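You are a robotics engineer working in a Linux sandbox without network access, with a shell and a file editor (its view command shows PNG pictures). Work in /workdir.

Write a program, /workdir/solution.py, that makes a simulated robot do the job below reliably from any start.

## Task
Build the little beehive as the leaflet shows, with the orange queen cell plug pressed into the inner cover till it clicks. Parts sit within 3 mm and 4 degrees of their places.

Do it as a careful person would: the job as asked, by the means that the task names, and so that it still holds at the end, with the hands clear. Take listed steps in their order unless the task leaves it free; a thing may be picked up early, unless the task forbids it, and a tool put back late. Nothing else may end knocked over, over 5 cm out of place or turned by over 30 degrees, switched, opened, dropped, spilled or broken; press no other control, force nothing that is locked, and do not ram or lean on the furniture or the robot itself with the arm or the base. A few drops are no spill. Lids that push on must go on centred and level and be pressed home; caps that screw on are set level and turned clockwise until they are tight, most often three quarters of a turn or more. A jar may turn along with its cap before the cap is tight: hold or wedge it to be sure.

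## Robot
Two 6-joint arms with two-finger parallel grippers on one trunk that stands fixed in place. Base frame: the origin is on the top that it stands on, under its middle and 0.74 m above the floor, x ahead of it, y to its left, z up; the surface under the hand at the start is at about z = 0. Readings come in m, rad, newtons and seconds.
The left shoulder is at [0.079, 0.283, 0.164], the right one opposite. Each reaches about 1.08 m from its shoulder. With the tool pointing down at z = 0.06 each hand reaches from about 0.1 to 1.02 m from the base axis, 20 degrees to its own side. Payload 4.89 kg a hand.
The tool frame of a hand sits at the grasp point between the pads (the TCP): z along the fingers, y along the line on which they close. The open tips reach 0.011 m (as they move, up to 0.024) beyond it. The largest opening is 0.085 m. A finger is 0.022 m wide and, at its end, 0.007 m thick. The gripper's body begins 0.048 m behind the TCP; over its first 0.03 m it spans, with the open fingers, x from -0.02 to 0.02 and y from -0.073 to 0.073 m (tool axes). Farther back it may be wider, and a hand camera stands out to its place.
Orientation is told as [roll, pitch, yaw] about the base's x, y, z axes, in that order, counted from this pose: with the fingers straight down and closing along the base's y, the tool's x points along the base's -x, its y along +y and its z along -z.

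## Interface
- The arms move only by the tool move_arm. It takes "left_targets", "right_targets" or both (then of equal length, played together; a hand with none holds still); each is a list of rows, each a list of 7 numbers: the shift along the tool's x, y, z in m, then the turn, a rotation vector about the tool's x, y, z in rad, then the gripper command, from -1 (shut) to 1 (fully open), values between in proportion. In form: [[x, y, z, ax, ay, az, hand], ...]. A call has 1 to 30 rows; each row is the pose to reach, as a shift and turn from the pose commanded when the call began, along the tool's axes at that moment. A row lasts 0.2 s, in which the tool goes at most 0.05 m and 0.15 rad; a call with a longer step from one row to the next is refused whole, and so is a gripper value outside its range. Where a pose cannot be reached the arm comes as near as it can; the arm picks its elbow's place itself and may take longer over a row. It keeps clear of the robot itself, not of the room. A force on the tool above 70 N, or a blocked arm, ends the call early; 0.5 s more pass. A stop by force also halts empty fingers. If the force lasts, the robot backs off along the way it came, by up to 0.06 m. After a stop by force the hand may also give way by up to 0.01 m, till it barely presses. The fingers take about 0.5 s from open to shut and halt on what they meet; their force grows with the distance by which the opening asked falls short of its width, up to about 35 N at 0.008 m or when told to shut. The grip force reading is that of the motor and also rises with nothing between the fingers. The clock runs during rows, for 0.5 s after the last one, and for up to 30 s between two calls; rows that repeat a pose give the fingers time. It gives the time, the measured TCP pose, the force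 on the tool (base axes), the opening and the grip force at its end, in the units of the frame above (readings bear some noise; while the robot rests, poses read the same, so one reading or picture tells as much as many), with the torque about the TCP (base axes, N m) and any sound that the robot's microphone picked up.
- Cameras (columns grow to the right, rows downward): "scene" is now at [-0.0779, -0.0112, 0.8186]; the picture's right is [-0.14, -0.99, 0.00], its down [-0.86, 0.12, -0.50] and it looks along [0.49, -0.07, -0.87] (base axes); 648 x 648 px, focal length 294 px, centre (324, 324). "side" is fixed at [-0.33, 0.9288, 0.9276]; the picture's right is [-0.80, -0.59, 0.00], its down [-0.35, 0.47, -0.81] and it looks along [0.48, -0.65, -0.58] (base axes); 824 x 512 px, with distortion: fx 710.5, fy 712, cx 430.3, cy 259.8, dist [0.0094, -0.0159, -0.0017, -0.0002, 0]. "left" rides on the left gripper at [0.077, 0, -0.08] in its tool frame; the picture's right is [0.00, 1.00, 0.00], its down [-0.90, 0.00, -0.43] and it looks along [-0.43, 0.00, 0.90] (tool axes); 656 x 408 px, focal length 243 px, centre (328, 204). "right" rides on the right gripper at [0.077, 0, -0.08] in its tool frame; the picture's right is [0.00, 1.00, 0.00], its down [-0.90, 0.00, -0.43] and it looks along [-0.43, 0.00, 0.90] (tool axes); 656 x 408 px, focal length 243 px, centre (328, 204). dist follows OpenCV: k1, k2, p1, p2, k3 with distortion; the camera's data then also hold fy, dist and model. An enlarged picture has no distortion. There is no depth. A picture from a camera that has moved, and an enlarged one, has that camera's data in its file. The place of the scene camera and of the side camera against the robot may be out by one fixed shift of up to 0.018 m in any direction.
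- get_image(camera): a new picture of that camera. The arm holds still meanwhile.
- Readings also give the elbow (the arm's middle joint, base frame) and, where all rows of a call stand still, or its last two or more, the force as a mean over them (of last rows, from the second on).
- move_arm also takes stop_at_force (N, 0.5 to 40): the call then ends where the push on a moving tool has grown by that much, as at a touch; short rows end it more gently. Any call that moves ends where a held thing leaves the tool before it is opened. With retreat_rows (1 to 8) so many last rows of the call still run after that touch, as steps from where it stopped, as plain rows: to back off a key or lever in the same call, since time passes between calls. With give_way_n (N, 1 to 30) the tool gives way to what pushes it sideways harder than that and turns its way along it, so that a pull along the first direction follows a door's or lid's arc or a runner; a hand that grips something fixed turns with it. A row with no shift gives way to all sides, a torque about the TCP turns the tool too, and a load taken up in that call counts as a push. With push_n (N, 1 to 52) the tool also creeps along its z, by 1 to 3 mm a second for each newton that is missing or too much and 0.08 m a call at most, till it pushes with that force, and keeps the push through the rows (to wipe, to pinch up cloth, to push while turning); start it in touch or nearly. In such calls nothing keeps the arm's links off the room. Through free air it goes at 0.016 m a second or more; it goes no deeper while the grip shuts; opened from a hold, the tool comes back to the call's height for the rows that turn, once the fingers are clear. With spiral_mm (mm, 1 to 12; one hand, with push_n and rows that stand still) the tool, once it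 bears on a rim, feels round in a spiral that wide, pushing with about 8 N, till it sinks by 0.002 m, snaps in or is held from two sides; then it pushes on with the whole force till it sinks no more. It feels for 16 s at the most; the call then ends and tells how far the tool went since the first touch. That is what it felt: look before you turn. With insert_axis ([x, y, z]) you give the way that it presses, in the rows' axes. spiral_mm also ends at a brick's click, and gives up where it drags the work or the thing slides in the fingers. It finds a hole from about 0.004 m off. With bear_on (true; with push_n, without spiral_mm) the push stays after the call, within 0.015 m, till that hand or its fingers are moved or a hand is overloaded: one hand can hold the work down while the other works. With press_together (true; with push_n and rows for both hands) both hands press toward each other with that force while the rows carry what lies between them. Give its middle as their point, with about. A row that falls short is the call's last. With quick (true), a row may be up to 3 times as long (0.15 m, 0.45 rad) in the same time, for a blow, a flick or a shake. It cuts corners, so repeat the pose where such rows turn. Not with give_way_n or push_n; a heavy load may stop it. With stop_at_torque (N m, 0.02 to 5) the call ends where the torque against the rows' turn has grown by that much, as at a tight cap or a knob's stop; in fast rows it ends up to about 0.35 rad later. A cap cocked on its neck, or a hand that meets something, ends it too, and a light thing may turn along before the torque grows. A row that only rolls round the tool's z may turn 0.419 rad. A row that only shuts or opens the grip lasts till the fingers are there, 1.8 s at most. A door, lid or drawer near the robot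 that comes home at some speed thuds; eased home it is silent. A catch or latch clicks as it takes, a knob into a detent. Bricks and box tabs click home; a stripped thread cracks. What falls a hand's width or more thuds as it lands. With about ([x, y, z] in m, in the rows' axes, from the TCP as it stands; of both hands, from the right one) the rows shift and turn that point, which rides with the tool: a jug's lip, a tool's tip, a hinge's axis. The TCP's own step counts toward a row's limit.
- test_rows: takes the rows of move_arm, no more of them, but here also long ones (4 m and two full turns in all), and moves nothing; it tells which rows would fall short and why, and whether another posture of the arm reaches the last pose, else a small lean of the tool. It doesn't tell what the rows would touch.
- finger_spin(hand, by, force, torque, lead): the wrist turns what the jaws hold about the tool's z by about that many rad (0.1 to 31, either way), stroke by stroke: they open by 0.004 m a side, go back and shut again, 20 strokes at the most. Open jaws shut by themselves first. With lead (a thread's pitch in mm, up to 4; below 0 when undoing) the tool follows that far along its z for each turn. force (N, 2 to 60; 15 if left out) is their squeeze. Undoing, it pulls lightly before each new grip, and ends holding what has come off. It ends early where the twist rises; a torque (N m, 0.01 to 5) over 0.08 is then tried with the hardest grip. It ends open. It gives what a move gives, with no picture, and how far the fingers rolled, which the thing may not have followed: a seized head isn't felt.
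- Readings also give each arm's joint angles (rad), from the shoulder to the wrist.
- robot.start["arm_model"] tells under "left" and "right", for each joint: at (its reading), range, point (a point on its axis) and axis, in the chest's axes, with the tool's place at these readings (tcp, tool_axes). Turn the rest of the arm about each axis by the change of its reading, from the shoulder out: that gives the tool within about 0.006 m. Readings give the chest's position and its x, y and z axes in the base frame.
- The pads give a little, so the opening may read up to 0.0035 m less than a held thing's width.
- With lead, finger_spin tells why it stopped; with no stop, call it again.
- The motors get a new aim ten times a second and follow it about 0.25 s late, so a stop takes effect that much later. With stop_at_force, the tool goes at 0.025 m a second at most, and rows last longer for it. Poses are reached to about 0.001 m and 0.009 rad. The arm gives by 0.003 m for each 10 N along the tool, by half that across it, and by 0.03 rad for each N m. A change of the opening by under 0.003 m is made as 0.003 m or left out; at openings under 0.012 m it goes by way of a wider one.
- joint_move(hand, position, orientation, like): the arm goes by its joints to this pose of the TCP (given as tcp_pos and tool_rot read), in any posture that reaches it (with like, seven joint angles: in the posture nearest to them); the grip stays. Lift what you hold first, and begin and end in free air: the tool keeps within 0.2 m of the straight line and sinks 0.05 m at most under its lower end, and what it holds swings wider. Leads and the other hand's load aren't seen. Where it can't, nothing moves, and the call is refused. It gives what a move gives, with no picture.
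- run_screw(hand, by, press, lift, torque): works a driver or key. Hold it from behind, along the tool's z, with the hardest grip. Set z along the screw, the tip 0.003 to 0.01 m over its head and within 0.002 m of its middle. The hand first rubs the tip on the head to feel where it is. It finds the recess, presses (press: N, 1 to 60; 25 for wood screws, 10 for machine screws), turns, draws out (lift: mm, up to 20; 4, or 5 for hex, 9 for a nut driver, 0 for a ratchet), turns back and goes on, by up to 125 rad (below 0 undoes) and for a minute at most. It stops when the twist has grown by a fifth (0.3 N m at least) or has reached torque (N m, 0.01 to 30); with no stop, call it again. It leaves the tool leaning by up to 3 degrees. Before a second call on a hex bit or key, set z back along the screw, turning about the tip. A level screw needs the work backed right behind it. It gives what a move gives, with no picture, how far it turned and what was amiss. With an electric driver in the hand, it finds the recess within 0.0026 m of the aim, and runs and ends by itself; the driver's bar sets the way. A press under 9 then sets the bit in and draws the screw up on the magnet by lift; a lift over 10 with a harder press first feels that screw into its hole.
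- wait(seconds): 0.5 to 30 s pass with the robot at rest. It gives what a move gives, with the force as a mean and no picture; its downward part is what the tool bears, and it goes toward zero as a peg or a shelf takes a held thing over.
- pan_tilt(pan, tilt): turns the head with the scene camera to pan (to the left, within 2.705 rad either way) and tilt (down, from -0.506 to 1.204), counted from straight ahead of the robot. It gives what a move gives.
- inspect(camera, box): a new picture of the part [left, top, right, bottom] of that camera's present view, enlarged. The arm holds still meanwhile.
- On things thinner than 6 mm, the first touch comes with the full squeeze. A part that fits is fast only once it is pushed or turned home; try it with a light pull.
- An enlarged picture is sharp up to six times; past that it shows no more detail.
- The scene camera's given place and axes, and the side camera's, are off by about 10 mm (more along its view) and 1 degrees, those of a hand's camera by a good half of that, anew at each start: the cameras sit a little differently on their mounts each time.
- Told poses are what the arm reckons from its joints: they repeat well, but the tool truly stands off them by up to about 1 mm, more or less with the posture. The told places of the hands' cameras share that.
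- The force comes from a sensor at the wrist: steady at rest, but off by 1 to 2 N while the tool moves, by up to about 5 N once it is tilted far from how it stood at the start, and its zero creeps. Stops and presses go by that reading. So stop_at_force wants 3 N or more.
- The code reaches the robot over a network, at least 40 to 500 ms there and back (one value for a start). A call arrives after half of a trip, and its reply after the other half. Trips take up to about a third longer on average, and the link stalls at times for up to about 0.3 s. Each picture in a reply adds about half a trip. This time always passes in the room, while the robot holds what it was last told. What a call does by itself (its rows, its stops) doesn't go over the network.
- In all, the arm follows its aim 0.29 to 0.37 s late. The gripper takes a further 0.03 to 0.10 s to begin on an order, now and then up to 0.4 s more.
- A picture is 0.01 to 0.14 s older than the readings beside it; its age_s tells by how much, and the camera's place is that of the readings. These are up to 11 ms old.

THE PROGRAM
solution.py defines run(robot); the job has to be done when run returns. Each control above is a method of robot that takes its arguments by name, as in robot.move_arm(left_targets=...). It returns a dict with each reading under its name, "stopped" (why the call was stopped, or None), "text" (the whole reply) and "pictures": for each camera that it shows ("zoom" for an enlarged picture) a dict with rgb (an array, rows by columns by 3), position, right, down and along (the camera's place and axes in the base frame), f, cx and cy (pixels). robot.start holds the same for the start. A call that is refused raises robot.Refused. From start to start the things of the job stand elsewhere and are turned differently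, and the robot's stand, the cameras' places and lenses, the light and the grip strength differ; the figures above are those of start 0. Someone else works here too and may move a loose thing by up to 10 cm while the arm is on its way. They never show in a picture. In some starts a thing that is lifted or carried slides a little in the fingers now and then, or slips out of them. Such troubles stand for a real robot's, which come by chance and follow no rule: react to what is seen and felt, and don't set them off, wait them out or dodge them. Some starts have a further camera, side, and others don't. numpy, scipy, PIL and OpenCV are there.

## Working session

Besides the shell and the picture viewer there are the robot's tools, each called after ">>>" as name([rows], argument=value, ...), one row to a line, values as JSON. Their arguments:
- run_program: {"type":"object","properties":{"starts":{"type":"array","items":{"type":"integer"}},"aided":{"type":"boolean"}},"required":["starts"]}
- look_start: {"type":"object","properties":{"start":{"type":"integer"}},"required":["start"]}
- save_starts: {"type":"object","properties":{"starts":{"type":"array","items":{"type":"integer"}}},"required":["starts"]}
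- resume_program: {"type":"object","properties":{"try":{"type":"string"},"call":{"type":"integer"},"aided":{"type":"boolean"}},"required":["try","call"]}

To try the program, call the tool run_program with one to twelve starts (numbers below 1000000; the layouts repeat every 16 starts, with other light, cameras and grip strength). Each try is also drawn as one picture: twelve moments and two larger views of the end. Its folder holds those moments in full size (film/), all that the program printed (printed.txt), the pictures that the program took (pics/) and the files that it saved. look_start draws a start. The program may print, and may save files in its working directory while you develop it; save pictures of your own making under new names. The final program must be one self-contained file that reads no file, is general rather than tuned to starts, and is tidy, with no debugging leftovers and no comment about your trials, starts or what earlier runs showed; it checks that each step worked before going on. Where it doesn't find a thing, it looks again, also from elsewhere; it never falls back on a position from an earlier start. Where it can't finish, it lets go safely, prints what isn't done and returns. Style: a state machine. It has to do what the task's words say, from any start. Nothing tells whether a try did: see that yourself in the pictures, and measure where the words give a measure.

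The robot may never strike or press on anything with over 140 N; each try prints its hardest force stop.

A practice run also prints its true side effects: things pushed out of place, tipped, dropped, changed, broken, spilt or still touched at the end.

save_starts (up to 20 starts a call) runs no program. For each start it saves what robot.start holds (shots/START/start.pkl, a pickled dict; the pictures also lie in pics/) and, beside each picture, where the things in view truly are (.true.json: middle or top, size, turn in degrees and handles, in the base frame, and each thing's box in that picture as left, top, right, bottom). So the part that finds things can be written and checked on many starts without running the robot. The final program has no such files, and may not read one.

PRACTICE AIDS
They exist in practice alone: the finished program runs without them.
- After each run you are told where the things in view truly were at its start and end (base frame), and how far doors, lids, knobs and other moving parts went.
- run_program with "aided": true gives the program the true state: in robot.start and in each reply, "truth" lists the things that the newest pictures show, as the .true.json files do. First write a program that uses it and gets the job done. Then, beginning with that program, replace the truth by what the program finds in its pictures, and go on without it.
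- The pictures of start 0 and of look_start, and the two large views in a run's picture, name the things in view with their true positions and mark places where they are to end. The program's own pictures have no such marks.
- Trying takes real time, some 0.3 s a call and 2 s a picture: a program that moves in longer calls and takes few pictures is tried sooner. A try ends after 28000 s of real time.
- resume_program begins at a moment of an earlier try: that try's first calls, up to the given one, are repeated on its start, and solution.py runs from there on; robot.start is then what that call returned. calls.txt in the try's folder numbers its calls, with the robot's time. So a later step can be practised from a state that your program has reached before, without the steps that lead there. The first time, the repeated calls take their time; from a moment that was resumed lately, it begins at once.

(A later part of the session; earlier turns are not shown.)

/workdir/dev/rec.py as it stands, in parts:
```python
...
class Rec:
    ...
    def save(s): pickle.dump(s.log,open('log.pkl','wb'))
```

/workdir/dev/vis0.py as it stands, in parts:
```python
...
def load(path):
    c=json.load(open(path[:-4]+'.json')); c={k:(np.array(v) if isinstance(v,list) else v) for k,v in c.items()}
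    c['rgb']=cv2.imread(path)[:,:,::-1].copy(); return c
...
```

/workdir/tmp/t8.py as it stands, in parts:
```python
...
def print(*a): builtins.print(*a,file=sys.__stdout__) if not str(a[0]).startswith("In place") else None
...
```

>>> run_program(starts=[236,237,238,239,240,241,242,243,244,245,246,247], aided=false)

```text
start 236: the program ran to its end; ended at 763 s after 429 calls; force stops 0; side effects: none; picture: runs/042_start236/film.png
truly, at the start (base frame, m): hive floor middle [0.371, -0.127, 0.068], turned -81.0 degrees; blue side board middle [0.146, 0.084, 0.069], turned -53.0 degrees; blue side board middle [0.181, 0.111, 0.069], turned -53.0 degrees; yellow entrance board middle [0.216, 0.137, 0.069], turned -53.0 degrees; white vent board middle [0.251, 0.164, 0.069], turned -53.0 degrees; wax frame middle [0.244, -0.301, 0.058], turned -96.0 degrees; wax frame middle [0.239, -0.347, 0.058], turned -96.0 degrees; wax frame middle [0.234, -0.392, 0.058], turned -96.0 degrees; fondant feeder middle [0.175, -0.566, 0.05], turned 115.0 degrees; inner cover middle [0.429, 0.224, 0.014], turned 93.0 degrees; hive roof middle [0.449, -0.538, 0.034], turned 177.0 degrees; queen cell plug middle [0.053, -0.199, 0.008], turned -95.0 degrees; beehive leaflet middle [0.648, 0.039, 0.133], turned -89.0 degrees; hand brush middle [0.69, -0.57, 0.039], turned -82.0 degrees; frame rack middle [0.239, -0.347, 0.011], turned -96.0 degrees
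truly, at the end (base frame, m): hive floor middle [0.436, -0.194, 0.068], turned -81.0 degrees; blue side board middle [0.467, -0.287, 0.075], turned -171.0 degrees; blue side board middle [0.435, -0.097, 0.075], turned 10.0 degrees; yellow entrance board middle [0.385, -0.203, 0.075], turned -80.0 degrees; white vent board middle [0.517, -0.181, 0.075], turned -81.0 degrees; wax frame middle [0.44, -0.134, 0.076], turned -80.0 degrees; wax frame middle [0.447, -0.173, 0.076], turned -81.0 degrees; wax frame middle [0.453, -0.212, 0.076], turned -80.0 degrees; fondant feeder middle [0.46, -0.252, 0.076], turned 100.0 degrees; inner cover middle [0.451, -0.192, 0.144], turned -80.0 degrees; hive roof middle [0.452, -0.192, 0.154], turned -81.0 degrees; queen cell plug middle [0.445, -0.152, 0.133], turned 61.0 degrees
Setback: the scene camera does not show the hive where the hands saw it
In place: white vent board
In place: left blue side board
In place: right blue side board
In place: yellow entrance board
In place: first wax frame
In place: second wax frame
In place: third wax frame
In place: fondant feeder
In place: inner cover
In place: queen cell plug
In place: roof
The hive is built.

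start 237: the program ran to its end; ended at 649 s after 352 calls; force stops 0; side effects: none; picture: runs/042_start237/film.png
truly, at the start (base frame, m): hive floor middle [0.42, 0.015, 0.068], turned -101.0 degrees; blue side board middle [0.138, 0.259, 0.069], turned -77.0 degrees; blue side board middle [0.181, 0.269, 0.069], turned -77.0 degrees; yellow entrance board middle [0.221, 0.279, 0.069], turned -77.0 degrees; white vent board middle [0.259, 0.287, 0.069], turned -77.0 degrees; wax frame middle [0.201, -0.131, 0.058], turned -83.0 degrees; wax frame middle [0.206, -0.177, 0.058], turned -83.0 degrees; wax frame middle [0.212, -0.223, 0.058], turned -83.0 degrees; fondant feeder middle [0.247, -0.437, 0.05], turned -166.0 degrees; inner cover middle [0.438, 0.288, 0.014], turned -81.0 degrees; hive roof middle [0.438, -0.272, 0.034], turned -78.0 degrees; queen cell plug middle [0.15, -0.301, 0.008], turned -110.0 degrees; board rack middle [0.194, 0.272, 0.013], turned -77.0 degrees; hand brush middle [0.69, -0.42, 0.039], turned -82.0 degrees; cell block middle [0.176, -0.03, 0.017], turned -90.0 degrees; beehive leaflet middle [0.656, 0.279, 0.133], turned -90.0 degrees
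truly, at the end (base frame, m): hive floor middle [0.42, 0.015, 0.068], turned -101.0 degrees; blue side board middle [0.453, 0.107, 0.075], turned -11.0 degrees; blue side board middle [0.417, -0.083, 0.075], turned -11.0 degrees; yellow entrance board middle [0.368, 0.025, 0.075], turned -101.0 degrees; white vent board middle [0.5, 0.0, 0.075], turned -101.0 degrees; wax frame middle [0.431, -0.007, 0.076], turned -100.0 degrees; wax frame middle [0.438, 0.033, 0.076], turned -100.0 degrees; wax frame middle [0.446, 0.072, 0.076], turned -100.0 degrees; fondant feeder middle [0.424, -0.046, 0.076], turned 79.0 degrees; inner cover middle [0.434, 0.012, 0.144], turned -100.0 degrees; hive roof middle [0.435, 0.012, 0.154], turned 79.0 degrees; queen cell plug middle [0.442, 0.052, 0.133], turned 7.0 degrees
In place: white vent board
In place: left blue side board
In place: right blue side board
In place: yellow entrance board
In place: first wax frame
In place: second wax frame
In place: third wax frame
In place: fondant feeder
In place: inner cover
In place: queen cell plug
In place: roof
The hive is built.

start 238: the program ran to its end; ended at 692 s after 359 calls; force stops 0; side effects: none; picture: runs/042_start238/film.png
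truly, at the start (base frame, m): hive floor middle [0.45, -0.002, 0.068], turned -162.0 degrees; blue side board middle [0.122, 0.156, 0.069], turned -110.0 degrees; blue side board middle [0.164, 0.141, 0.069], turned -110.0 degrees; yellow entrance board middle [0.205, 0.126, 0.069], turned -110.0 degrees; white vent board middle [0.246, 0.111, 0.069], turned -110.0 degrees; wax frame middle [0.323, -0.201, 0.058], turned -106.0 degrees; wax frame middle [0.31, -0.245, 0.058], turned -106.0 degrees; wax frame middle [0.298, -0.289, 0.058], turned -106.0 degrees; fondant feeder middle [0.279, -0.493, 0.05], turned -12.0 degrees; inner cover middle [0.479, 0.279, 0.014], turned -86.0 degrees; hive roof middle [0.549, -0.323, 0.034], turned -109.0 degrees; queen cell plug middle [0.149, -0.2, 0.008], turned -173.0 degrees; beehive leaflet middle [0.721, 0.271, 0.133], turned -91.0 degrees; hand brush middle [0.74, -0.42, 0.039], turned -82.0 degrees; frame rack middle [0.31, -0.245, 0.011], turned -106.0 degrees
truly, at the end (base frame, m): hive floor middle [0.45, -0.002, 0.068], turned -162.0 degrees; blue side board middle [0.362, -0.045, 0.075], turned -72.0 degrees; blue side board middle [0.547, 0.013, 0.075], turned -73.0 degrees; yellow entrance board middle [0.434, 0.047, 0.075], turned 18.0 degrees; white vent board middle [0.475, -0.081, 0.075], turned 18.0 degrees; wax frame middle [0.473, -0.01, 0.076], turned 18.0 degrees; wax frame middle [0.511, 0.002, 0.076], turned 17.0 degrees; wax frame middle [0.435, -0.023, 0.076], turned 17.0 degrees; fondant feeder middle [0.397, -0.035, 0.076], turned -162.0 degrees; inner cover middle [0.455, -0.017, 0.144], turned -163.0 degrees; hive roof middle [0.456, -0.016, 0.154], turned -162.0 degrees; queen cell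 plug middle [0.493, -0.005, 0.133], turned 104.0 degrees
In place: white vent board
In place: left blue side board
In place: right blue side board
In place: yellow entrance board
In place: first wax frame
In place: second wax frame
In place: third wax frame
In place: fondant feeder
In place: inner cover
In place: queen cell plug
In place: roof
The hive is built.

start 239: the program ran to its end; ended at 681 s after 355 calls; force stops 0; side effects: none; picture: runs/042_start239/film.png
truly, at the start (base frame, m): hive floor middle [0.457, -0.106, 0.068], turned 104.0 degrees; blue side board middle [0.187, 0.16, 0.069], turned -74.0 degrees; blue side board middle [0.229, 0.173, 0.069], turned -74.0 degrees; yellow entrance board middle [0.271, 0.185, 0.069], turned -74.0 degrees; white vent board middle [0.314, 0.198, 0.069], turned -74.0 degrees; wax frame middle [0.305, -0.314, 0.058], turned -98.0 degrees; wax frame middle [0.299, -0.36, 0.058], turned -98.0 degrees; wax frame middle [0.293, -0.405, 0.058], turned -98.0 degrees; fondant feeder middle [0.205, -0.57, 0.05], turned 61.0 degrees; inner cover middle [0.485, 0.247, 0.014], turned 96.0 degrees; hive roof middle [0.534, -0.494, 0.034], turned -176.0 degrees; queen cell plug middle [0.119, -0.201, 0.008], turned -101.0 degrees; beehive leaflet middle [0.725, 0.163, 0.133], turned -90.0 degrees; hand brush middle [0.74, -0.52, 0.039], turned -82.0 degrees; board rack middle [0.25, 0.179, 0.013], turned -74.0 degrees; frame rack middle [0.299, -0.36, 0.011], turned -98.0 degrees
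truly, at the end (base frame, m): hive floor middle [0.457, -0.106, 0.068], turned 104.0 degrees; blue side board middle [0.419, -0.016, 0.075], turned 14.0 degrees; blue side board middle [0.465, -0.204, 0.075], turned 14.0 degrees; yellow entrance board middle [0.507, -0.094, 0.075], turned -76.0 degrees; white vent board middle [0.378, -0.126, 0.075], turned -76.0 degrees; wax frame middle [0.457, -0.168, 0.076], turned -76.0 degrees; wax frame middle [0.447, -0.129, 0.076], turned -76.0 degrees; wax frame middle [0.438, -0.091, 0.076], turned -76.0 degrees; fondant feeder middle [0.428, -0.052, 0.076], turned 104.0 degrees; inner cover middle [0.443, -0.109, 0.144], turned 104.0 degrees; hive roof middle [0.442, -0.109, 0.154], turned -76.0 degrees; queen cell plug middle [0.453, -0.148, 0.133], turned -26.0 degrees
In place: white vent board
In place: left blue side board
In place: right blue side board
In place: yellow entrance board
In place: first wax frame
In place: second wax frame
In place: third wax frame
In place: fondant feeder
In place: inner cover
In place: queen cell plug
In place: roof
The hive is built.

start 240: the program ran to its end; ended at 716 s after 386 calls; force stops 0; side effects: none; picture: runs/042_start240/film.png
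truly, at the start (base frame, m): hive floor middle [0.403, 0.01, 0.068], turned 85.0 degrees; blue side board middle [0.204, 0.277, 0.069], turned -104.0 degrees; blue side board middle [0.247, 0.266, 0.069], turned -104.0 degrees; yellow entrance board middle [0.289, 0.256, 0.069], turned -104.0 degrees; white vent board middle [0.332, 0.245, 0.069], turned -104.0 degrees; wax frame middle [0.172, -0.138, 0.058], turned -111.0 degrees; wax frame middle [0.156, -0.181, 0.058], turned -111.0 degrees; wax frame middle [0.139, -0.224, 0.058], turned -111.0 degrees; fondant feeder middle [0.264, -0.376, 0.05], turned -128.0 degrees; inner cover middle [0.502, 0.266, 0.014], turned -91.0 degrees; hive roof middle [0.528, -0.237, 0.034], turned -174.0 degrees; queen cell plug middle [0.559, -0.102, 0.008], turned -126.0 degrees; beehive leaflet middle [0.708, 0.29, 0.133], turned -89.0 degrees; board rack middle [0.268, 0.261, 0.013], turned -104.0 degrees; cell block middle [0.226, -0.03, 0.017], turned -90.0 degrees
truly, at the end (base frame, m): hive floor middle [0.403, 0.01, 0.068], turned 85.0 degrees; blue side board middle [0.397, 0.108, 0.075], turned -4.0 degrees; blue side board middle [0.381, -0.086, 0.075], turned 175.0 degrees; yellow entrance board middle [0.454, 0.005, 0.075], turned 85.0 degrees; white vent board middle [0.321, 0.017, 0.075], turned 86.0 degrees; wax frame middle [0.386, -0.008, 0.076], turned -95.0 degrees; wax frame middle [0.383, -0.049, 0.076], turned -95.0 degrees; wax frame middle [0.39, 0.031, 0.076], turned -95.0 degrees; fondant feeder middle [0.392, 0.071, 0.076], turned 85.0 degrees; inner cover middle [0.389, 0.011, 0.144], turned 85.0 degrees; hive roof middle [0.388, 0.012, 0.154], turned -94.0 degrees; queen cell plug middle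 [0.385, -0.029, 0.133], turned -24.0 degrees
In place: white vent board
In place: left blue side board
In place: right blue side board
In place: yellow entrance board
In place: first wax frame
In place: second wax frame
In place: third wax frame
In place: fondant feeder
In place: inner cover
In place: queen cell plug
In place: roof
The hive is built.

start 241: the program ran to its end; ended at 684 s after 414 calls; force stops 0; side effects: none; picture: runs/042_start241/film.png
truly, at the start (base frame, m): hive floor middle [0.418, 0.192, 0.068], turned -106.0 degrees; blue side board middle [0.233, 0.495, 0.069], turned -100.0 degrees; blue side board middle [0.276, 0.487, 0.069], turned -100.0 degrees; yellow entrance board middle [0.319, 0.479, 0.069], turned -100.0 degrees; white vent board middle [0.362, 0.471, 0.069], turned -100.0 degrees; wax frame middle [0.176, 0.022, 0.058], turned -82.0 degrees; wax frame middle [0.183, -0.023, 0.058], turned -82.0 degrees; wax frame middle [0.189, -0.069, 0.058], turned -82.0 degrees; fondant feeder middle [0.395, -0.224, 0.05], turned 29.0 degrees; inner cover middle [0.495, 0.456, 0.014], turned -89.0 degrees; hive roof middle [0.567, -0.122, 0.034], turned 84.0 degrees; queen cell plug middle [0.111, 0.175, 0.008], turned -99.0 degrees; board rack middle [0.298, 0.483, 0.013], turned -100.0 degrees; cell block middle [0.226, 0.17, 0.017], turned -90.0 degrees; frame rack middle [0.183, -0.023, 0.011], turned -82.0 degrees; beehive leaflet middle [0.707, 0.495, 0.133], turned -85.0 degrees
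truly, at the end (base frame, m): hive floor middle [0.418, 0.192, 0.068], turned -106.0 degrees; blue side board middle [0.405, 0.094, 0.075], turned -16.0 degrees; blue side board middle [0.457, 0.281, 0.075], turned 164.0 degrees; yellow entrance board middle [0.368, 0.207, 0.075], turned -106.0 degrees; white vent board middle [0.496, 0.17, 0.075], turned -106.0 degrees; wax frame middle [0.438, 0.207, 0.076], turned -106.0 degrees; wax frame middle [0.45, 0.246, 0.076], turned -106.0 degrees; wax frame middle [0.427, 0.17, 0.076], turned -106.0 degrees; fondant feeder middle [0.416, 0.131, 0.076], turned 74.0 degrees; inner cover middle [0.432, 0.188, 0.144], turned -106.0 degrees; hive roof middle [0.434, 0.188, 0.154], turned 74.0 degrees; queen cell plug middle [0.443, 0.227, 0.133], turned 8.0 degrees
In place: white vent board
In place: left blue side board
In place: right blue side board
In place: yellow entrance board
In place: first wax frame
In place: second wax frame
In place: third wax frame
In place: fondant feeder
In place: inner cover
In place: queen cell plug
In place: roof
The hive is built.

start 242: the program ran to its end; ended at 587 s after 357 calls; force stops 0; side effects: none; picture: runs/042_start242/film.png
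truly, at the start (base frame, m): hive floor middle [0.389, 0.011, 0.068], turned -84.0 degrees; blue side board middle [0.213, 0.293, 0.069], turned -92.0 degrees; blue side board middle [0.257, 0.291, 0.069], turned -92.0 degrees; yellow entrance board middle [0.301, 0.289, 0.069], turned -92.0 degrees; white vent board middle [0.345, 0.287, 0.069], turned -92.0 degrees; wax frame middle [0.214, -0.199, 0.058], turned -96.0 degrees; wax frame middle [0.209, -0.244, 0.058], turned -96.0 degrees; wax frame middle [0.203, -0.29, 0.058], turned -96.0 degrees; fondant feeder middle [0.197, -0.42, 0.05], turned 167.0 degrees; inner cover middle [0.494, 0.328, 0.014], turned -97.0 degrees; hive roof middle [0.537, -0.285, 0.034], turned -109.0 degrees; queen cell plug middle [0.223, 0.108, 0.008], turned 127.0 degrees; beehive leaflet middle [0.701, 0.3, 0.133], turned -90.0 degrees; cell block middle [0.226, -0.03, 0.017], turned -90.0 degrees
truly, at the end (base frame, m): hive floor middle [0.389, 0.011, 0.068], turned -84.0 degrees; blue side board middle [0.414, -0.084, 0.075], turned 6.0 degrees; blue side board middle [0.394, 0.109, 0.075], turned -174.0 degrees; yellow entrance board middle [0.337, 0.005, 0.075], turned 96.0 degrees; white vent board middle [0.47, 0.02, 0.075], turned 96.0 degrees; wax frame middle [0.402, 0.032, 0.076], turned -84.0 degrees; wax frame middle [0.397, 0.072, 0.076], turned -84.0 degrees; wax frame middle [0.406, -0.007, 0.076], turned -84.0 degrees; fondant feeder middle [0.41, -0.047, 0.076], turned 96.0 degrees; inner cover middle [0.405, 0.013, 0.144], turned -84.0 degrees; hive roof middle [0.404, 0.013, 0.154], turned -84.0 degrees; queen cell plug middle [0.4, 0.052, 0.133], turned 55.0 degrees
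In place: white vent board
In place: left blue side board
In place: right blue side board
In place: yellow entrance board
In place: first wax frame
In place: second wax frame
In place: third wax frame
In place: fondant feeder
In place: inner cover
In place: queen cell plug
In place: roof
The hive is built.

start 243: the program ran to its end; ended at 669 s after 361 calls; force stops 0; side effects: none; picture: runs/042_start243/film.png
truly, at the start (base frame, m): hive floor middle [0.425, -0.006, 0.068], turned -90.0 degrees; blue side board middle [0.175, 0.299, 0.069], turned -108.0 degrees; blue side board middle [0.216, 0.286, 0.069], turned -108.0 degrees; yellow entrance board middle [0.258, 0.272, 0.069], turned -108.0 degrees; white vent board middle [0.3, 0.258, 0.069], turned -108.0 degrees; wax frame middle [0.239, -0.201, 0.058], turned -110.0 degrees; wax frame middle [0.223, -0.245, 0.058], turned -110.0 degrees; wax frame middle [0.207, -0.288, 0.058], turned -110.0 degrees; fondant feeder middle [0.401, -0.334, 0.05], turned 20.0 degrees; inner cover middle [0.464, 0.293, 0.014], turned 73.0 degrees; hive roof middle [0.586, -0.287, 0.034], turned -89.0 degrees; queen cell plug middle [0.251, 0.038, 0.008], turned -68.0 degrees; beehive leaflet middle [0.702, 0.285, 0.133], turned -89.0 degrees; board rack middle [0.237, 0.279, 0.013], turned -108.0 degrees; cell block middle [0.226, -0.03, 0.017], turned -90.0 degrees; frame rack middle [0.223, -0.245, 0.011], turned -110.0 degrees
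truly, at the end (base frame, m): hive floor middle [0.425, -0.006, 0.068], turned -90.0 degrees; blue side board middle [0.44, -0.103, 0.075], turned 0.0 degrees; blue side board middle [0.441, 0.091, 0.075], turned 179.0 degrees; yellow entrance board middle [0.374, -0.006, 0.075], turned 90.0 degrees; white vent board middle [0.507, -0.006, 0.075], turned 90.0 degrees; wax frame middle [0.441, 0.054, 0.076], turned -90.0 degrees; wax frame middle [0.441, 0.014, 0.076], turned -90.0 degrees; wax frame middle [0.439, -0.026, 0.076], turned 89.0 degrees; fondant feeder middle [0.44, -0.066, 0.076], turned 90.0 degrees; inner cover middle [0.44, -0.006, 0.144], turned -90.0 degrees; hive roof middle [0.441, -0.007, 0.154], turned 90.0 degrees; queen cell plug middle [0.441, 0.034, 0.133], turned 8.0 degrees
In place: white vent board
In place: left blue side board
In place: right blue side board
In place: yellow entrance board
In place: first wax frame
In place: second wax frame
In place: third wax frame
In place: fondant feeder
In place: inner cover
In place: queen cell plug
In place: roof
The hive is built.

start 244: the program ran to its end; ended at 636 s after 346 calls; force stops 0; side effects: none; picture: runs/042_start244/film.png
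truly, at the start (base frame, m): hive floor middle [0.406, 0.01, 0.068], turned -85.0 degrees; blue side board middle [0.148, 0.231, 0.069], turned -75.0 degrees; blue side board middle [0.19, 0.243, 0.069], turned -75.0 degrees; yellow entrance board middle [0.226, 0.253, 0.069], turned -75.0 degrees; white vent board middle [0.267, 0.265, 0.069], turned -75.0 degrees; wax frame middle [0.311, -0.166, 0.058], turned -113.0 degrees; wax frame middle [0.294, -0.209, 0.058], turned -113.0 degrees; wax frame middle [0.276, -0.251, 0.058], turned -113.0 degrees; fondant feeder middle [0.285, -0.445, 0.05], turned -167.0 degrees; inner cover middle [0.412, 0.324, 0.014], turned -82.0 degrees; hive roof middle [0.569, -0.273, 0.034], turned -101.0 degrees; queen cell plug middle [0.189, 0.083, 0.008], turned -149.0 degrees; board rack middle [0.204, 0.246, 0.013], turned -75.0 degrees; hand brush middle [0.74, -0.42, 0.039], turned -82.0 degrees; cell block middle [0.226, -0.03, 0.017], turned -90.0 degrees; beehive leaflet middle [0.71, 0.346, 0.133], turned -94.0 degrees
truly, at the end (base frame, m): hive floor middle [0.406, 0.01, 0.068], turned -85.0 degrees; blue side board middle [0.413, 0.107, 0.075], turned 5.0 degrees; blue side board middle [0.43, -0.086, 0.075], turned 5.0 degrees; yellow entrance board middle [0.355, 0.005, 0.075], turned -85.0 degrees; white vent board middle [0.488, 0.017, 0.075], turned -85.0 degrees; wax frame middle [0.424, -0.009, 0.076], turned -85.0 degrees; wax frame middle [0.42, 0.031, 0.076], turned -84.0 degrees; wax frame middle [0.417, 0.07, 0.076], turned -85.0 degrees; fondant feeder middle [0.427, -0.049, 0.076], turned -85.0 degrees; inner cover middle [0.422, 0.011, 0.144], turned -85.0 degrees; hive roof middle [0.422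, 0.011, 0.154], turned -85.0 degrees; queen cell plug middle [0.418, 0.051, 0.133], turned 41.0 degrees
In place: white vent board
In place: left blue side board
In place: right blue side board
In place: yellow entrance board
In place: first wax frame
In place: second wax frame
In place: third wax frame
In place: fondant feeder
In place: inner cover
In place: queen cell plug
In place: roof
The hive is built.

start 245: the program ran to its end; ended at 610 s after 355 calls; force stops 0; side effects: none; picture: runs/042_start245/film.png
truly, at the start (base frame, m): hive floor middle [0.401, 0.017, 0.068], turned 97.0 degrees; blue side board middle [0.167, 0.237, 0.069], turned -67.0 degrees; blue side board middle [0.2, 0.251, 0.069], turned -67.0 degrees; yellow entrance board middle [0.241, 0.269, 0.069], turned -67.0 degrees; white vent board middle [0.281, 0.286, 0.069], turned -67.0 degrees; wax frame middle [0.213, -0.191, 0.058], turned -86.0 degrees; wax frame middle [0.216, -0.237, 0.058], turned -86.0 degrees; wax frame middle [0.219, -0.283, 0.058], turned -86.0 degrees; fondant feeder middle [0.349, -0.401, 0.05], turned -64.0 degrees; inner cover middle [0.454, 0.283, 0.014], turned -103.0 degrees; hive roof middle [0.554, -0.281, 0.034], turned -79.0 degrees; queen cell plug middle [0.117, 0.059, 0.008], turned 31.0 degrees; board rack middle [0.22, 0.26, 0.013], turned -67.0 degrees; beehive leaflet middle [0.706, 0.251, 0.133], turned -91.0 degrees; cell block middle [0.226, -0.03, 0.017], turned -90.0 degrees
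truly, at the end (base frame, m): hive floor middle [0.401, 0.017, 0.068], turned 97.0 degrees; blue side board middle [0.374, 0.111, 0.075], turned 7.0 degrees; blue side board middle [0.398, -0.082, 0.075], turned 7.0 degrees; yellow entrance board middle [0.452, 0.023, 0.075], turned -83.0 degrees; white vent board middle [0.32, 0.007, 0.075], turned -83.0 degrees; wax frame middle [0.388, -0.004, 0.076], turned -83.0 degrees; wax frame middle [0.393, -0.044, 0.076], turned -83.0 degrees; wax frame middle [0.383, 0.035, 0.076], turned -83.0 degrees; fondant feeder middle [0.378, 0.074, 0.076], turned -83.0 degrees; inner cover middle [0.386, 0.014, 0.144], turned 97.0 degrees; hive roof middle [0.386, 0.015, 0.154], turned 97.0 degrees; queen cell plug middle [0.391, -0.025, 0.133], turned -69.0 degrees
In place: white vent board
In place: left blue side board
In place: right blue side board
In place: yellow entrance board
In place: first wax frame
In place: second wax frame
In place: third wax frame
In place: fondant feeder
In place: inner cover
In place: queen cell plug
In place: roof
The hive is built.

start 246: the program ran to its end; ended at 707 s after 376 calls; force stops 0; side effects: none; picture: runs/042_start246/film.png
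truly, at the start (base frame, m): hive floor middle [0.444, -0.094, 0.068], turned 115.0 degrees; blue side board middle [0.203, 0.199, 0.069], turned -92.0 degrees; blue side board middle [0.247, 0.197, 0.069], turned -92.0 degrees; yellow entrance board middle [0.291, 0.195, 0.069], turned -92.0 degrees; white vent board middle [0.335, 0.193, 0.069], turned -92.0 degrees; wax frame middle [0.284, -0.282, 0.058], turned -84.0 degrees; wax frame middle [0.289, -0.328, 0.058], turned -84.0 degrees; wax frame middle [0.294, -0.374, 0.058], turned -84.0 degrees; fondant feeder middle [0.314, -0.519, 0.05], turned 61.0 degrees; inner cover middle [0.487, 0.229, 0.014], turned -97.0 degrees; hive roof middle [0.553, -0.491, 0.034], turned -97.0 degrees; queen cell plug middle [0.165, -0.252, 0.008], turned -110.0 degrees; beehive leaflet middle [0.703, 0.175, 0.133], turned -91.0 degrees; hand brush middle [0.74, -0.52, 0.039], turned -82.0 degrees; board rack middle [0.269, 0.196, 0.013], turned -92.0 degrees
truly, at the end (base frame, m): hive floor middle [0.444, -0.094, 0.068], turned 115.0 degrees; blue side board middle [0.39, -0.012, 0.075], turned 25.0 degrees; blue side board middle [0.472, -0.189, 0.075], turned 25.0 degrees; yellow entrance board middle [0.491, -0.073, 0.075], turned -65.0 degrees; white vent board middle [0.37, -0.129, 0.075], turned -65.0 degrees; wax frame middle [0.456, -0.155, 0.076], turned -65.0 degrees; wax frame middle [0.44, -0.119, 0.076], turned -65.0 degrees; wax frame middle [0.423, -0.082, 0.076], turned -65.0 degrees; fondant feeder middle [0.406, -0.046, 0.076], turned 115.0 degrees; inner cover middle [0.43, -0.101, 0.144], turned 114.0 degrees; hive roof middle [0.431, -0.1, 0.154], turned 115.0 degrees; queen cell plug middle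 [0.447, -0.137, 0.133], turned 15.0 degrees
In place: white vent board
In place: left blue side board
In place: right blue side board
In place: yellow entrance board
In place: first wax frame
In place: second wax frame
In place: third wax frame
In place: fondant feeder
Setback: the fingers did not close on the inner cover
In place: inner cover
In place: queen cell plug
In place: roof
The hive is built.

start 247: the program ran to its end; ended at 644 s after 366 calls; force stops 0; side effects: none; picture: runs/042_start247/film.png
truly, at the start (base frame, m): hive floor middle [0.438, -0.132, 0.068], turned -92.0 degrees; blue side board middle [0.193, 0.096, 0.069], turned -91.0 degrees; blue side board middle [0.237, 0.096, 0.069], turned -91.0 degrees; yellow entrance board middle [0.281, 0.095, 0.069], turned -91.0 degrees; white vent board middle [0.325, 0.094, 0.069], turned -91.0 degrees; wax frame middle [0.308, -0.312, 0.058], turned -117.0 degrees; wax frame middle [0.287, -0.353, 0.058], turned -117.0 degrees; wax frame middle [0.267, -0.394, 0.058], turned -117.0 degrees; fondant feeder middle [0.178, -0.535, 0.05], turned -18.0 degrees; inner cover middle [0.468, 0.191, 0.014], turned -91.0 degrees; hive roof middle [0.49, -0.468, 0.034], turned 87.0 degrees; queen cell plug middle [0.229, -0.209, 0.008], turned 157.0 degrees; hand brush middle [0.74, -0.52, 0.039], turned -82.0 degrees; beehive leaflet middle [0.693, 0.216, 0.133], turned -92.0 degrees; board rack middle [0.259, 0.095, 0.013], turned -91.0 degrees
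truly, at the end (base frame, m): hive floor middle [0.438, -0.132, 0.068], turned -92.0 degrees; blue side board middle [0.45, -0.229, 0.075], turned -2.0 degrees; blue side board middle [0.456, -0.036, 0.075], turned -2.0 degrees; yellow entrance board middle [0.386, -0.13, 0.075], turned -92.0 degrees; white vent board middle [0.519, -0.134, 0.075], turned -92.0 degrees; wax frame middle [0.454, -0.071, 0.076], turned -92.0 degrees; wax frame middle [0.453, -0.112, 0.076], turned -91.0 degrees; wax frame middle [0.452, -0.151, 0.076], turned -92.0 degrees; fondant feeder middle [0.45, -0.191, 0.076], turned -92.0 degrees; inner cover middle [0.453, -0.133, 0.144], turned -92.0 degrees; hive roof middle [0.453, -0.133, 0.154], turned -92.0 degrees; queen cell plug middle [0.454, -0.093, 0.133], turned 42.0 degrees
In place: white vent board
In place: left blue side board
In place: right blue side board
In place: yellow entrance board
In place: first wax frame
In place: second wax frame
In place: third wax frame
In place: fondant feeder
In place: inner cover
In place: queen cell plug
In place: roof
The hive is built.
```

```bash
cd /workdir && head -75 runs/042_start236/calls.txt | awk '{printf "%s:%s:%s ", $1,$2,substr($4,1,4)}'; echo; python - <<'EOF'
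from PIL import Image, ImageDraw
import glob,json,os
L=sorted(glob.glob('runs/042_start236/pics/*.png'))[:20]
W=Image.new('RGB',(1300,800))
for i,n in enumerate(L):
    im=Image.open(n).convert('RGB'); im.thumbnail((260,200)); ImageDraw.Draw(im).text((2,2),os.path.basename(n),fill=(255,255,0)); W.paste(im,((i%5)*260,(i//5)*200))
    j=json.load(open(n[:-4]+'.json')); print(os.path.basename(n),j.get('position'))
W.save('tmp/a.png')
EOF
```

```text
1:2.2:move 2:4.7:move 3:5.8:wait 4:6.0:get_ 5:9.4:move 6:10.5:wait 7:10.7:get_ 8:13.9:move 9:16.5:move 10:17.6:wait 11:17.8:get_ 12:20.9:move 13:22.1:wait 14:22.3:get_ 15:25.4:move 16:28.7:move 17:29.9:move 18:31.1:wait 19:31.3:get_ 20:34.6:move 21:36.4:move 22:37.6:wait 23:37.8:get_ 24:42.9:move 25:44.4:move 26:46.4:move 27:47.6:wait 28:47.8:get_ 29:50.9:move 30:53.3:move 31:54.5:wait 32:54.6:get_ 33:58.0:move 34:59.1:wait 35:59.3:get_ 36:62.5:move 37:65.5:move 38:66.9:move 39:68.0:wait 40:68.2:get_ 41:72.0:move 42:73.1:wait 43:73.3:get_ 44:77.4:move 45:79.0:move 46:80.2:wait 47:80.4:insp 48:81.9:move 49:83.2:move 50:84.3:wait 51:84.5:get_ 52:88.4:move 53:89.6:move 54:90.7:wait 55:90.9:get_ 56:94.2:move 57:95.8:move 58:97.0:wait 59:97.2:get_ 60:100.5:move 61:102.6:move 62:103.8:wait 63:103.9:get_ 64:109.2:move 65:112.8:move 66:114.0:wait 67:114.2:get_ 68:117.3:move 69:120.3:move 70:122.9:move 71:124.1:wait 72:124.3:get_ 73:130.9:move 74:133.9:move 75:136.3:move 
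000_left.png [0.4627, 0.1514, 0.4362]
000_right.png [0.4833, -0.3064, 0.367]
000_scene.png [-0.0788, -0.0256, 0.8206]
000_side.png [1.194, -0.6529, 1.0464]
005_scene.png [-0.0788, -0.0256, 0.8206]
008_left.png [0.3943, 0.0715, 0.3262]
013_left.png [0.5447, 0.0837, 0.2297]
017_left.png [0.4485, -0.0894, 0.3865]
023_left.png [0.2159, -0.0882, 0.2938]
028_left.png [0.2448, -0.2451, 0.3552]
034_right.png [0.3612, -0.2252, 0.3694]
039_right.png [0.5197, -0.1294, 0.3746]
043_right.png [0.3224, 0.0183, 0.3182]
049_right.png [0.5355, -0.2902, 0.3036]
053_right.png [0.1846, -0.1186, 0.3132]
058_zoom.png [-0.0788, -0.0256, 0.8206]
063_scene.png [-0.0788, -0.0256, 0.8206]
068_left.png [0.4997, 0.0379, 0.2995]
073_left.png [0.4001, -0.1135, 0.3714]
078_left.png [0.606, -0.1278, 0.3653]
```

View /workdir/tmp/a.png

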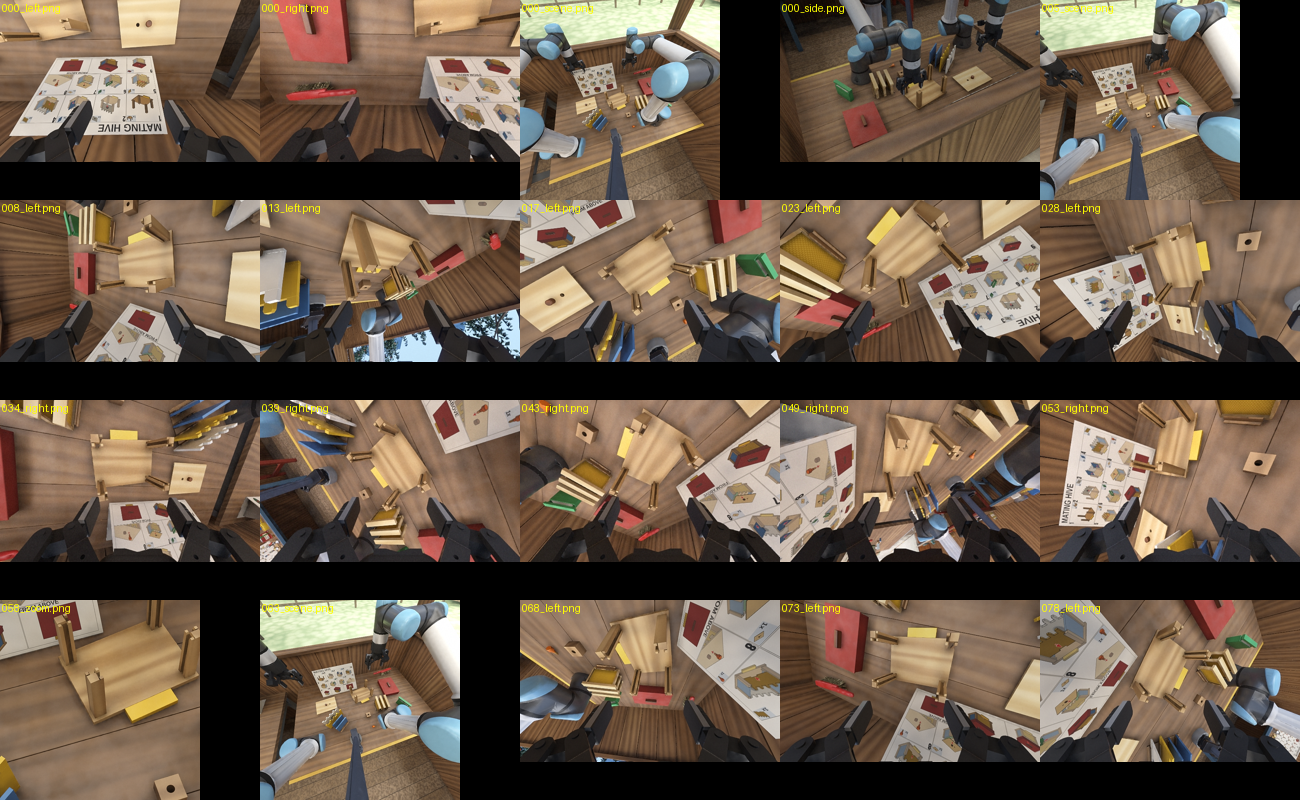

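```bash
cd /workdir && diff solution.py backup/solution_042.py && wc -l src/* && cat src/65*
```

```text
   225 src/10_geometry.py
   153 src/20_parts.py
   133 src/30_body.py
   199 src/40_views.py
   244 src/45_search.py
   138 src/50_room.py
   154 src/55_arms.py
   106 src/60_eyes.py
   269 src/65_survey.py
   300 src/70_grips.py
   385 src/80_job.py
  2306 total


# ---------------------------------------------------------------- keeping track of where things are

TABLE_CORNERS = np.array(list(itertools.product((0.0, 0.75), (-0.65, 0.65), (0.0, 0.2))))
LIKELY, GOOD, SURE = 0.56, 0.66, 0.78
SNUG = np.array([0.0007, 0.0007, 0.0003, 0.004, 0.004, 0.008])
POSTURE_DOUBT = np.repeat((0.001, 0.004), 3)
SEARCH_ORDER = ('roof', 'feeder', 'side board', 'entrance board', 'vent board', 'cover', 'frame', 'plug')


def convincing(agreement, least):
    """Whether enough edges agree; the better the colours agree, the fewer are needed."""
    return agreement.shown > 0.25 and agreement.edges > np.interp(agreement.colours, (0.15, 0.25, 0.7, 0.9), (SURE, least, least, least - 0.08))


def squared_up(plug):
    """The same pose of a plug, rolled about its own axis till its x axis points up or, if it stands, ahead."""
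    row = 2 if abs(plug[2, 2]) < 0.8 else 0
    return plug @ turn(z=math.atan2(plug[row, 1], plug[row, 0]))


def better(*fits):
    return max((fit for fit in fits if fit[0]), key=lambda fit: fit[1].score)


def by_its_landing_board(floor, views):
    """The pose of the hive floor, turned end for end if the views show its landing board at the other end."""
    return max((floor.where, floor.where @ turn(z=math.pi)), key=lambda where: Agreement(floor.at(where), views, []).score)


def by_its_hole(cover, views, others):
    """The pose of a cover, turned end for end if the views show its dark hole at the other end."""
    evidence = 0.0
    for view in views:
        height = COVER_TOP if apply(inverse(cover.where), view.where[:3, 3])[2] > 0 else 0
        for end in (1, -1):
            spots = np.array([(end * HOLE_X + x, y, height) for x, y in ((0, 0), (0, 16), (0, -16))]) * MM
            if view.in_sight(cover.shape, cover.where, spots, others).all():
                columns, rows = np.round(view.project(apply(cover.where, spots))[0]).astype(int).T
                middle, *beside = view.tones[rows, columns].mean(axis=1)
                evidence += end * (np.clip(min(beside) - middle, 0, 0.5) - 0.2)
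    return cover.where if evidence >= 0 else cover.where @ turn(z=math.pi)


def by_its_width(board, views, others, pivot, spread):
    """The pose of a side board, which is nearly square, turned on its side if the views agree better with that."""
    quarter = shift(*board.shape.middle) @ turn(y=math.pi / 2) @ shift(*-board.shape.middle)
    before = best_fit(board, [board.where], views, others, pivot, spread)[1]
    turned, after = best_fit(board, [board.where @ quarter], views, others, inverse(quarter) @ pivot, spread)
    return turned.where if after.edges > before.edges + 0.025 else board.where


class Surveyor:
    """Finds the hive and the loose things, and measures them again when asked."""

    def __init__(self, eyes, arms, room, random):
        self.eyes, self.arms, self.room, self.random = eyes, arms, room, random
        self.hive = None

    def get_bearings(self):
        """Finds the hive and uses it to learn how the cameras sit; gives the views that this took."""
        self.room.level = 0.15
        self.room.least_pan = {hand: min(arm.joints[0], REST[0]) - 0.005 for hand, arm in self.arms.items()}
        self._find_hive()
        y = self.hive.middle[1]
        self.room.side_walls = (min(y - 0.66, -0.5), max(y + 0.66, 0.5))
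        views = []
        for arm in self.arms.values():
            views += self._calibrate_hand(arm, np.array([0.03, 0.03, 0.03, 0.03, 0.03, 0.05]) * LEVEL / (30 if views else 1))
        self.arms['left'].settle()
        if not calibrate(self.eyes.scene, [self.eyes.take(self.eyes.scene, self.hive.corners)], self.hive, np.full(6, 1e-5), self.random):
            raise Setback('the scene camera does not show the hive where the hands saw it')
        return views

    def _find_hive(self):
        rest_both(self.arms)
        self.arms['left'].settle()
        views = [self.eyes.take(self.eyes.scene, TABLE_CORNERS)]
        leaflet = find('leaflet', views, [], self.random)[0]
        self.room.things = [leaflet] if leaflet else []
        for arm in [None, *self.arms.values()] * 2:
            if arm and self.eyes.go_and_see(arm, np.array([[0.3, 0, 0.05], [0.5, 0, 0.05]]), likeness(views), (0.4, 0.5)):
                arm.settle()
                views.append(self.eyes.take(arm.camera))
                views[-1].learn_colour_cast()
            self.hive, agreement = find('floor', views[-1:], self.room.things, self.random)
            if self.hive and agreement.edges > 0.45 and agreement.colours > 0.3:
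                self.room.things.append(self.hive)
                return
        raise Setback('the hive floor is not to be seen')

    def _calibrate_hand(self, arm, spread):
        views = []
        for wanted in (5, 7, 9):
            for _ in range(wanted - len(views)):
                if self.eyes.go_and_see(arm, samples(self.hive), likeness(views), (0.29, 0.36)):
                    arm.settle()
                    views.append(self.eyes.take(arm.camera))
                    views[-1].learn_colour_cast()
            if calibrate(arm.camera, views[-6:], self.hive, spread, self.random) >= 4:
                self.hive.where = by_its_landing_board(self.hive, views)
                arm.rest()
                return views
        raise Setback(f'the pictures of the {arm.hand} hand do not agree on the hive')

    def survey(self, kinds, views=()):
        """Accounts for the hive and for loose things of these kinds, looking again wherever one is in doubt."""
        wanted, views = collections.Counter(kinds), list(views)
        rest_both(self.arms)
        self.arms['left'].settle()
        middle = self.hive.middle[1]
        for side in (1, -1):
            region = np.array(list(itertools.product((0.02, 0.62), (middle - side * 0.1, middle + side * 0.5), (0, 0.12))))
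            views.append(self.eyes.take(self.eyes.scene, region))
        for arm in self.arms.values():
            views += self._look_at(np.array([0.27, middle + SIDES[arm.hand] * 0.25, 0.04]), 0.18, views, arm)
        self.locate_hive(views)
        self._place_leaflet(views)
        for _ in range(6):
            doubts = self._take_stock(wanted, views)
            if not doubts:
                break
            for spot, radius in doubts[:2]:
                views += self._look_at(spot, radius, views)
        self._place_leaflet(views)
        self._add_racks()
        self._add_cell_block(views)
        self.room.level, self.room.least_pan = 0.0, dict.fromkeys(SIDES, JOINT_LOW[0])

    def _look_at(self, spot, radius, earlier, arm=None):
        """New views of a ball, from a place where no camera has been yet."""
        points = spot + radius * self.random.uniform(-1, 1, (60, 3)) * (1, 1, 0.3)
        points[:, 2] = np.maximum(points[:, 2], 0.005)
        arms = sorted(self.arms.values(), key=lambda arm: -SIDES[arm.hand] * spot[1] + self.random.normal() * 0.08)
        for arm in [arm] if arm else arms:
            if not arm.load and self.eyes.go_and_see(arm, points, likeness(earlier), (0.22 + radius / 2, 0.32 + radius / 2)):
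                arm.settle()
                return [self.eyes.take(arm.camera, points, 0.06)]
        return []

    def close_views(self, thing):
        """New views of a thing from close by and from different sides."""
        views, points = [], samples(thing)
        near, far = sorted(self.arms.values(), key=lambda arm: -SIDES[arm.hand] * thing.middle[1])
        for arm in (near, near, far):
            if self.eyes.go_and_see(arm, points, likeness(views), (0.18 + thing.shape.radius, 0.28 + thing.shape.radius)):
                arm.settle()
                views.append(self.eyes.take(arm.camera, points, 0.04))
        rest_both(self.arms)
        return views + self.eyes.views_of(points, 0.04)

    def _loose(self):
        loads = [arm.load for arm in self.arms.values()]
        return [thing for thing in self.room.all_but(self.hive, *loads) if thing.kind not in (*RACKS, 'cell block', 'leaflet')]

    def _take_stock(self, wanted, views):
        """Checks the known things and searches for the missing ones; gives balls in which to look for those still missing."""
        rejected = self._weed(views)
        for fallen in (False, True):
            for kind in SEARCH_ORDER:
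                for _ in range(wanted[kind] - sum(thing.kind == kind for thing in self.room.things)):
                    thing, agreement = find(kind, views, self.room.things, self.random, fallen)
                    if thing and agreement.score > 0:
                        self.room.things.append(thing)
            rejected = self._weed(views)
            if wanted <= collections.Counter(thing.kind for thing in self.room.things):
                return []
        return [(thing.middle, thing.shape.radius + 0.03) for thing in rejected[:1]] + [(self._least_seen_spot(views), 0.15)]

    def _weed(self, views):
        """Fits the loose things to the views, and takes those out of the room that the views do not bear out."""
        rejected = []
        for thing in self._loose():
            others = self.room.all_but(thing)
            near = [view for view in views if view.shows(samples(thing)).mean() > 0.2]
            adjust([(thing, near, *freedom(thing.kind, 0.005))], (0.003, 0.002), others)
            if not convincing(Agreement(thing, near, others), LIKELY):
                self.room.things.remove(thing)
                rejected.append(thing)
            elif thing.kind == 'cover':
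                thing.where = by_its_hole(thing, near, others)
        return rejected

    def _least_seen_spot(self, views):
        spots = self.random.uniform((0.0, -0.5, 0.01), (0.68, 0.5, 0.01), (600, 3)) + (0, self.hive.middle[1], 0)
        spots = spots[self.room.gaps(np.c_[spots, np.zeros(len(spots))]) > 0.005]
        sharpness = sum((view.shows(spots) & self.room.unhidden(view.where[:3, 3], spots))
                        * view.focal / np.linalg.norm(spots - view.where[:3, 3], axis=1) for view in views)
        return spots[np.argmin(sharpness)]

    def _place_leaflet(self, views):
        """The leaflet may be in a hand's way, so a rough place for it is better than none."""
        others = [thing for thing in self.room.things if thing.kind != 'leaflet']
        fits = [(thing, Agreement(thing, views, others)) for thing in self.room.all_but(*others)]
        for reach in (None, 0.02, 0.01, None, 0.015):
            if not fits or fits[0][1].edges < 0.5:
                fits.append(refind(fits[0][0], views, others, *freedom('leaflet', reach), self.random) if fits and reach
                            else find('leaflet', views, others, self.random))
                fits = sorted((fit for fit in fits if fit[0]), key=lambda fit: -fit[1].edges)
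        self.room.things = others + [thing for thing, _ in fits[:1]]

    def _add_racks(self):
        """The racks have the table's colour, so they are placed by the parts that stand in them."""
        for rack, kinds in RACKS.items():
            standing = [thing for thing in self._loose() if thing.kind in kinds and thing.where[2, 2] > 0.95 and thing.where[2, 3] < 0.015]
            feet = np.array([thing.where[:2, 3] for thing in standing])
            if len(standing) == len(kinds) and np.ptp(feet, axis=0).max() < 0.16 and all(thing.kind != rack for thing in self.room.things):
                self.room.things.append(Thing(rack, shift(*feet.mean(axis=0)) @ turn(z=yaw_of(standing[0].where))))

    def _add_cell_block(self, views):
        """The block is of no use in the job, but it may be in a hand's way."""
        for _ in range(3):
            if all(thing.kind != 'cell block' for thing in self.room.things):
                thing, agreement = find('cell block', views, self.room.things, self.random)
                self.room.things += [thing] if thing and agreement.edges > GOOD else []

    def locate_hive(self, views):
        """Measures the hive anew, searching round its last place if it is no longer there."""
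        others = self.room.all_but(self.hive)
        views = [view for view in views if view.shows(samples(self.hive)).mean() > 0.15] or views
        fit, agreement = best_fit(self.hive, [self.hive.where], views, others, *freedom('floor', 0.003))
        for reach in (0.012, 0.05):
            if agreement.edges < GOOD:
                fit, agreement = refind(fit, views, others, *freedom('floor', reach), self.random)
        if not convincing(agreement, LIKELY):
            raise Setback('the hive is not where it was')
        self.hive.where = fit.where

    def square_with_hive(self, view):
        """Re-aims a view that shows the hive plainly but beside its place, as an arm is not told its posture exactly."""
        others = self.room.all_but(self.hive)
        before = Agreement(self.hive, [view], others)
        if before.shown > 1 and before.edges < 0.72:
            seen, after = refind(self.hive, [view], others, inverse(self.hive.where) @ view.where, POSTURE_DOUBT, self.random)
            if after.edges > max(0.72, before.edges + 0.1):
                view.told = self.hive.where @ inverse(seen.where) @ view.told

    def measure(self, thing, views, pivot, spread, seat=None):
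        """Measures a thing anew: near its last pose first, then farther and farther from it.

        If it ought to sit in a seat, any other pose has to agree clearly better with the views to be believed.
        """
        others, loose = self.room.all_but(thing), thing in self._loose()
        fit, agreement = refind(thing, views, others, pivot, spread, self.random)
        for wider in (2, 4):
            if agreement.edges < SURE:
                fit, agreement = better((fit, agreement), refind(fit, views, others, pivot, wider * spread, self.random))
        for fallen in (False, True):
            if agreement.edges < SURE and loose:
                fit, agreement = better((fit, agreement), find(thing.kind, views, others, self.random, fallen))
        seated, snug = (None, None) if seat is None else best_fit(thing, [seat], views, others, pivot, SNUG)
        if seated and snug.edges > max(GOOD, agreement.edges - 0.08):
            fit, agreement = seated, snug
        if not convincing(agreement, GOOD if loose else LIKELY):
            if loose:
                self.room.things.remove(thing)
            raise Setback(f'the {thing.kind} is not where it was')
        thing.where = by_its_hole(fit, views, others) if thing.kind == 'cover' else fit.where
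        if thing.kind == 'side board' and fit is not seated:
            thing.where = by_its_width(fit, views, others, pivot, spread)

    def measure_hold(self, arm, views):
        """Measures how far a load has slid and swung between the pads."""
        round_grip = arm.load.kind in ('cover', 'plug')
        spread = np.array([0.008, 0.0007, 0.008, 0.012, 0.1, 0.06 if round_grip else 0.012])
        self.measure(arm.load, views, inverse(arm.hold) @ shift(z=0.012), spread)
        arm.hold = inverse(arm.tool) @ arm.load.where
        arm.grip = arm.grip._replace(tool=inverse(arm.hold))
```

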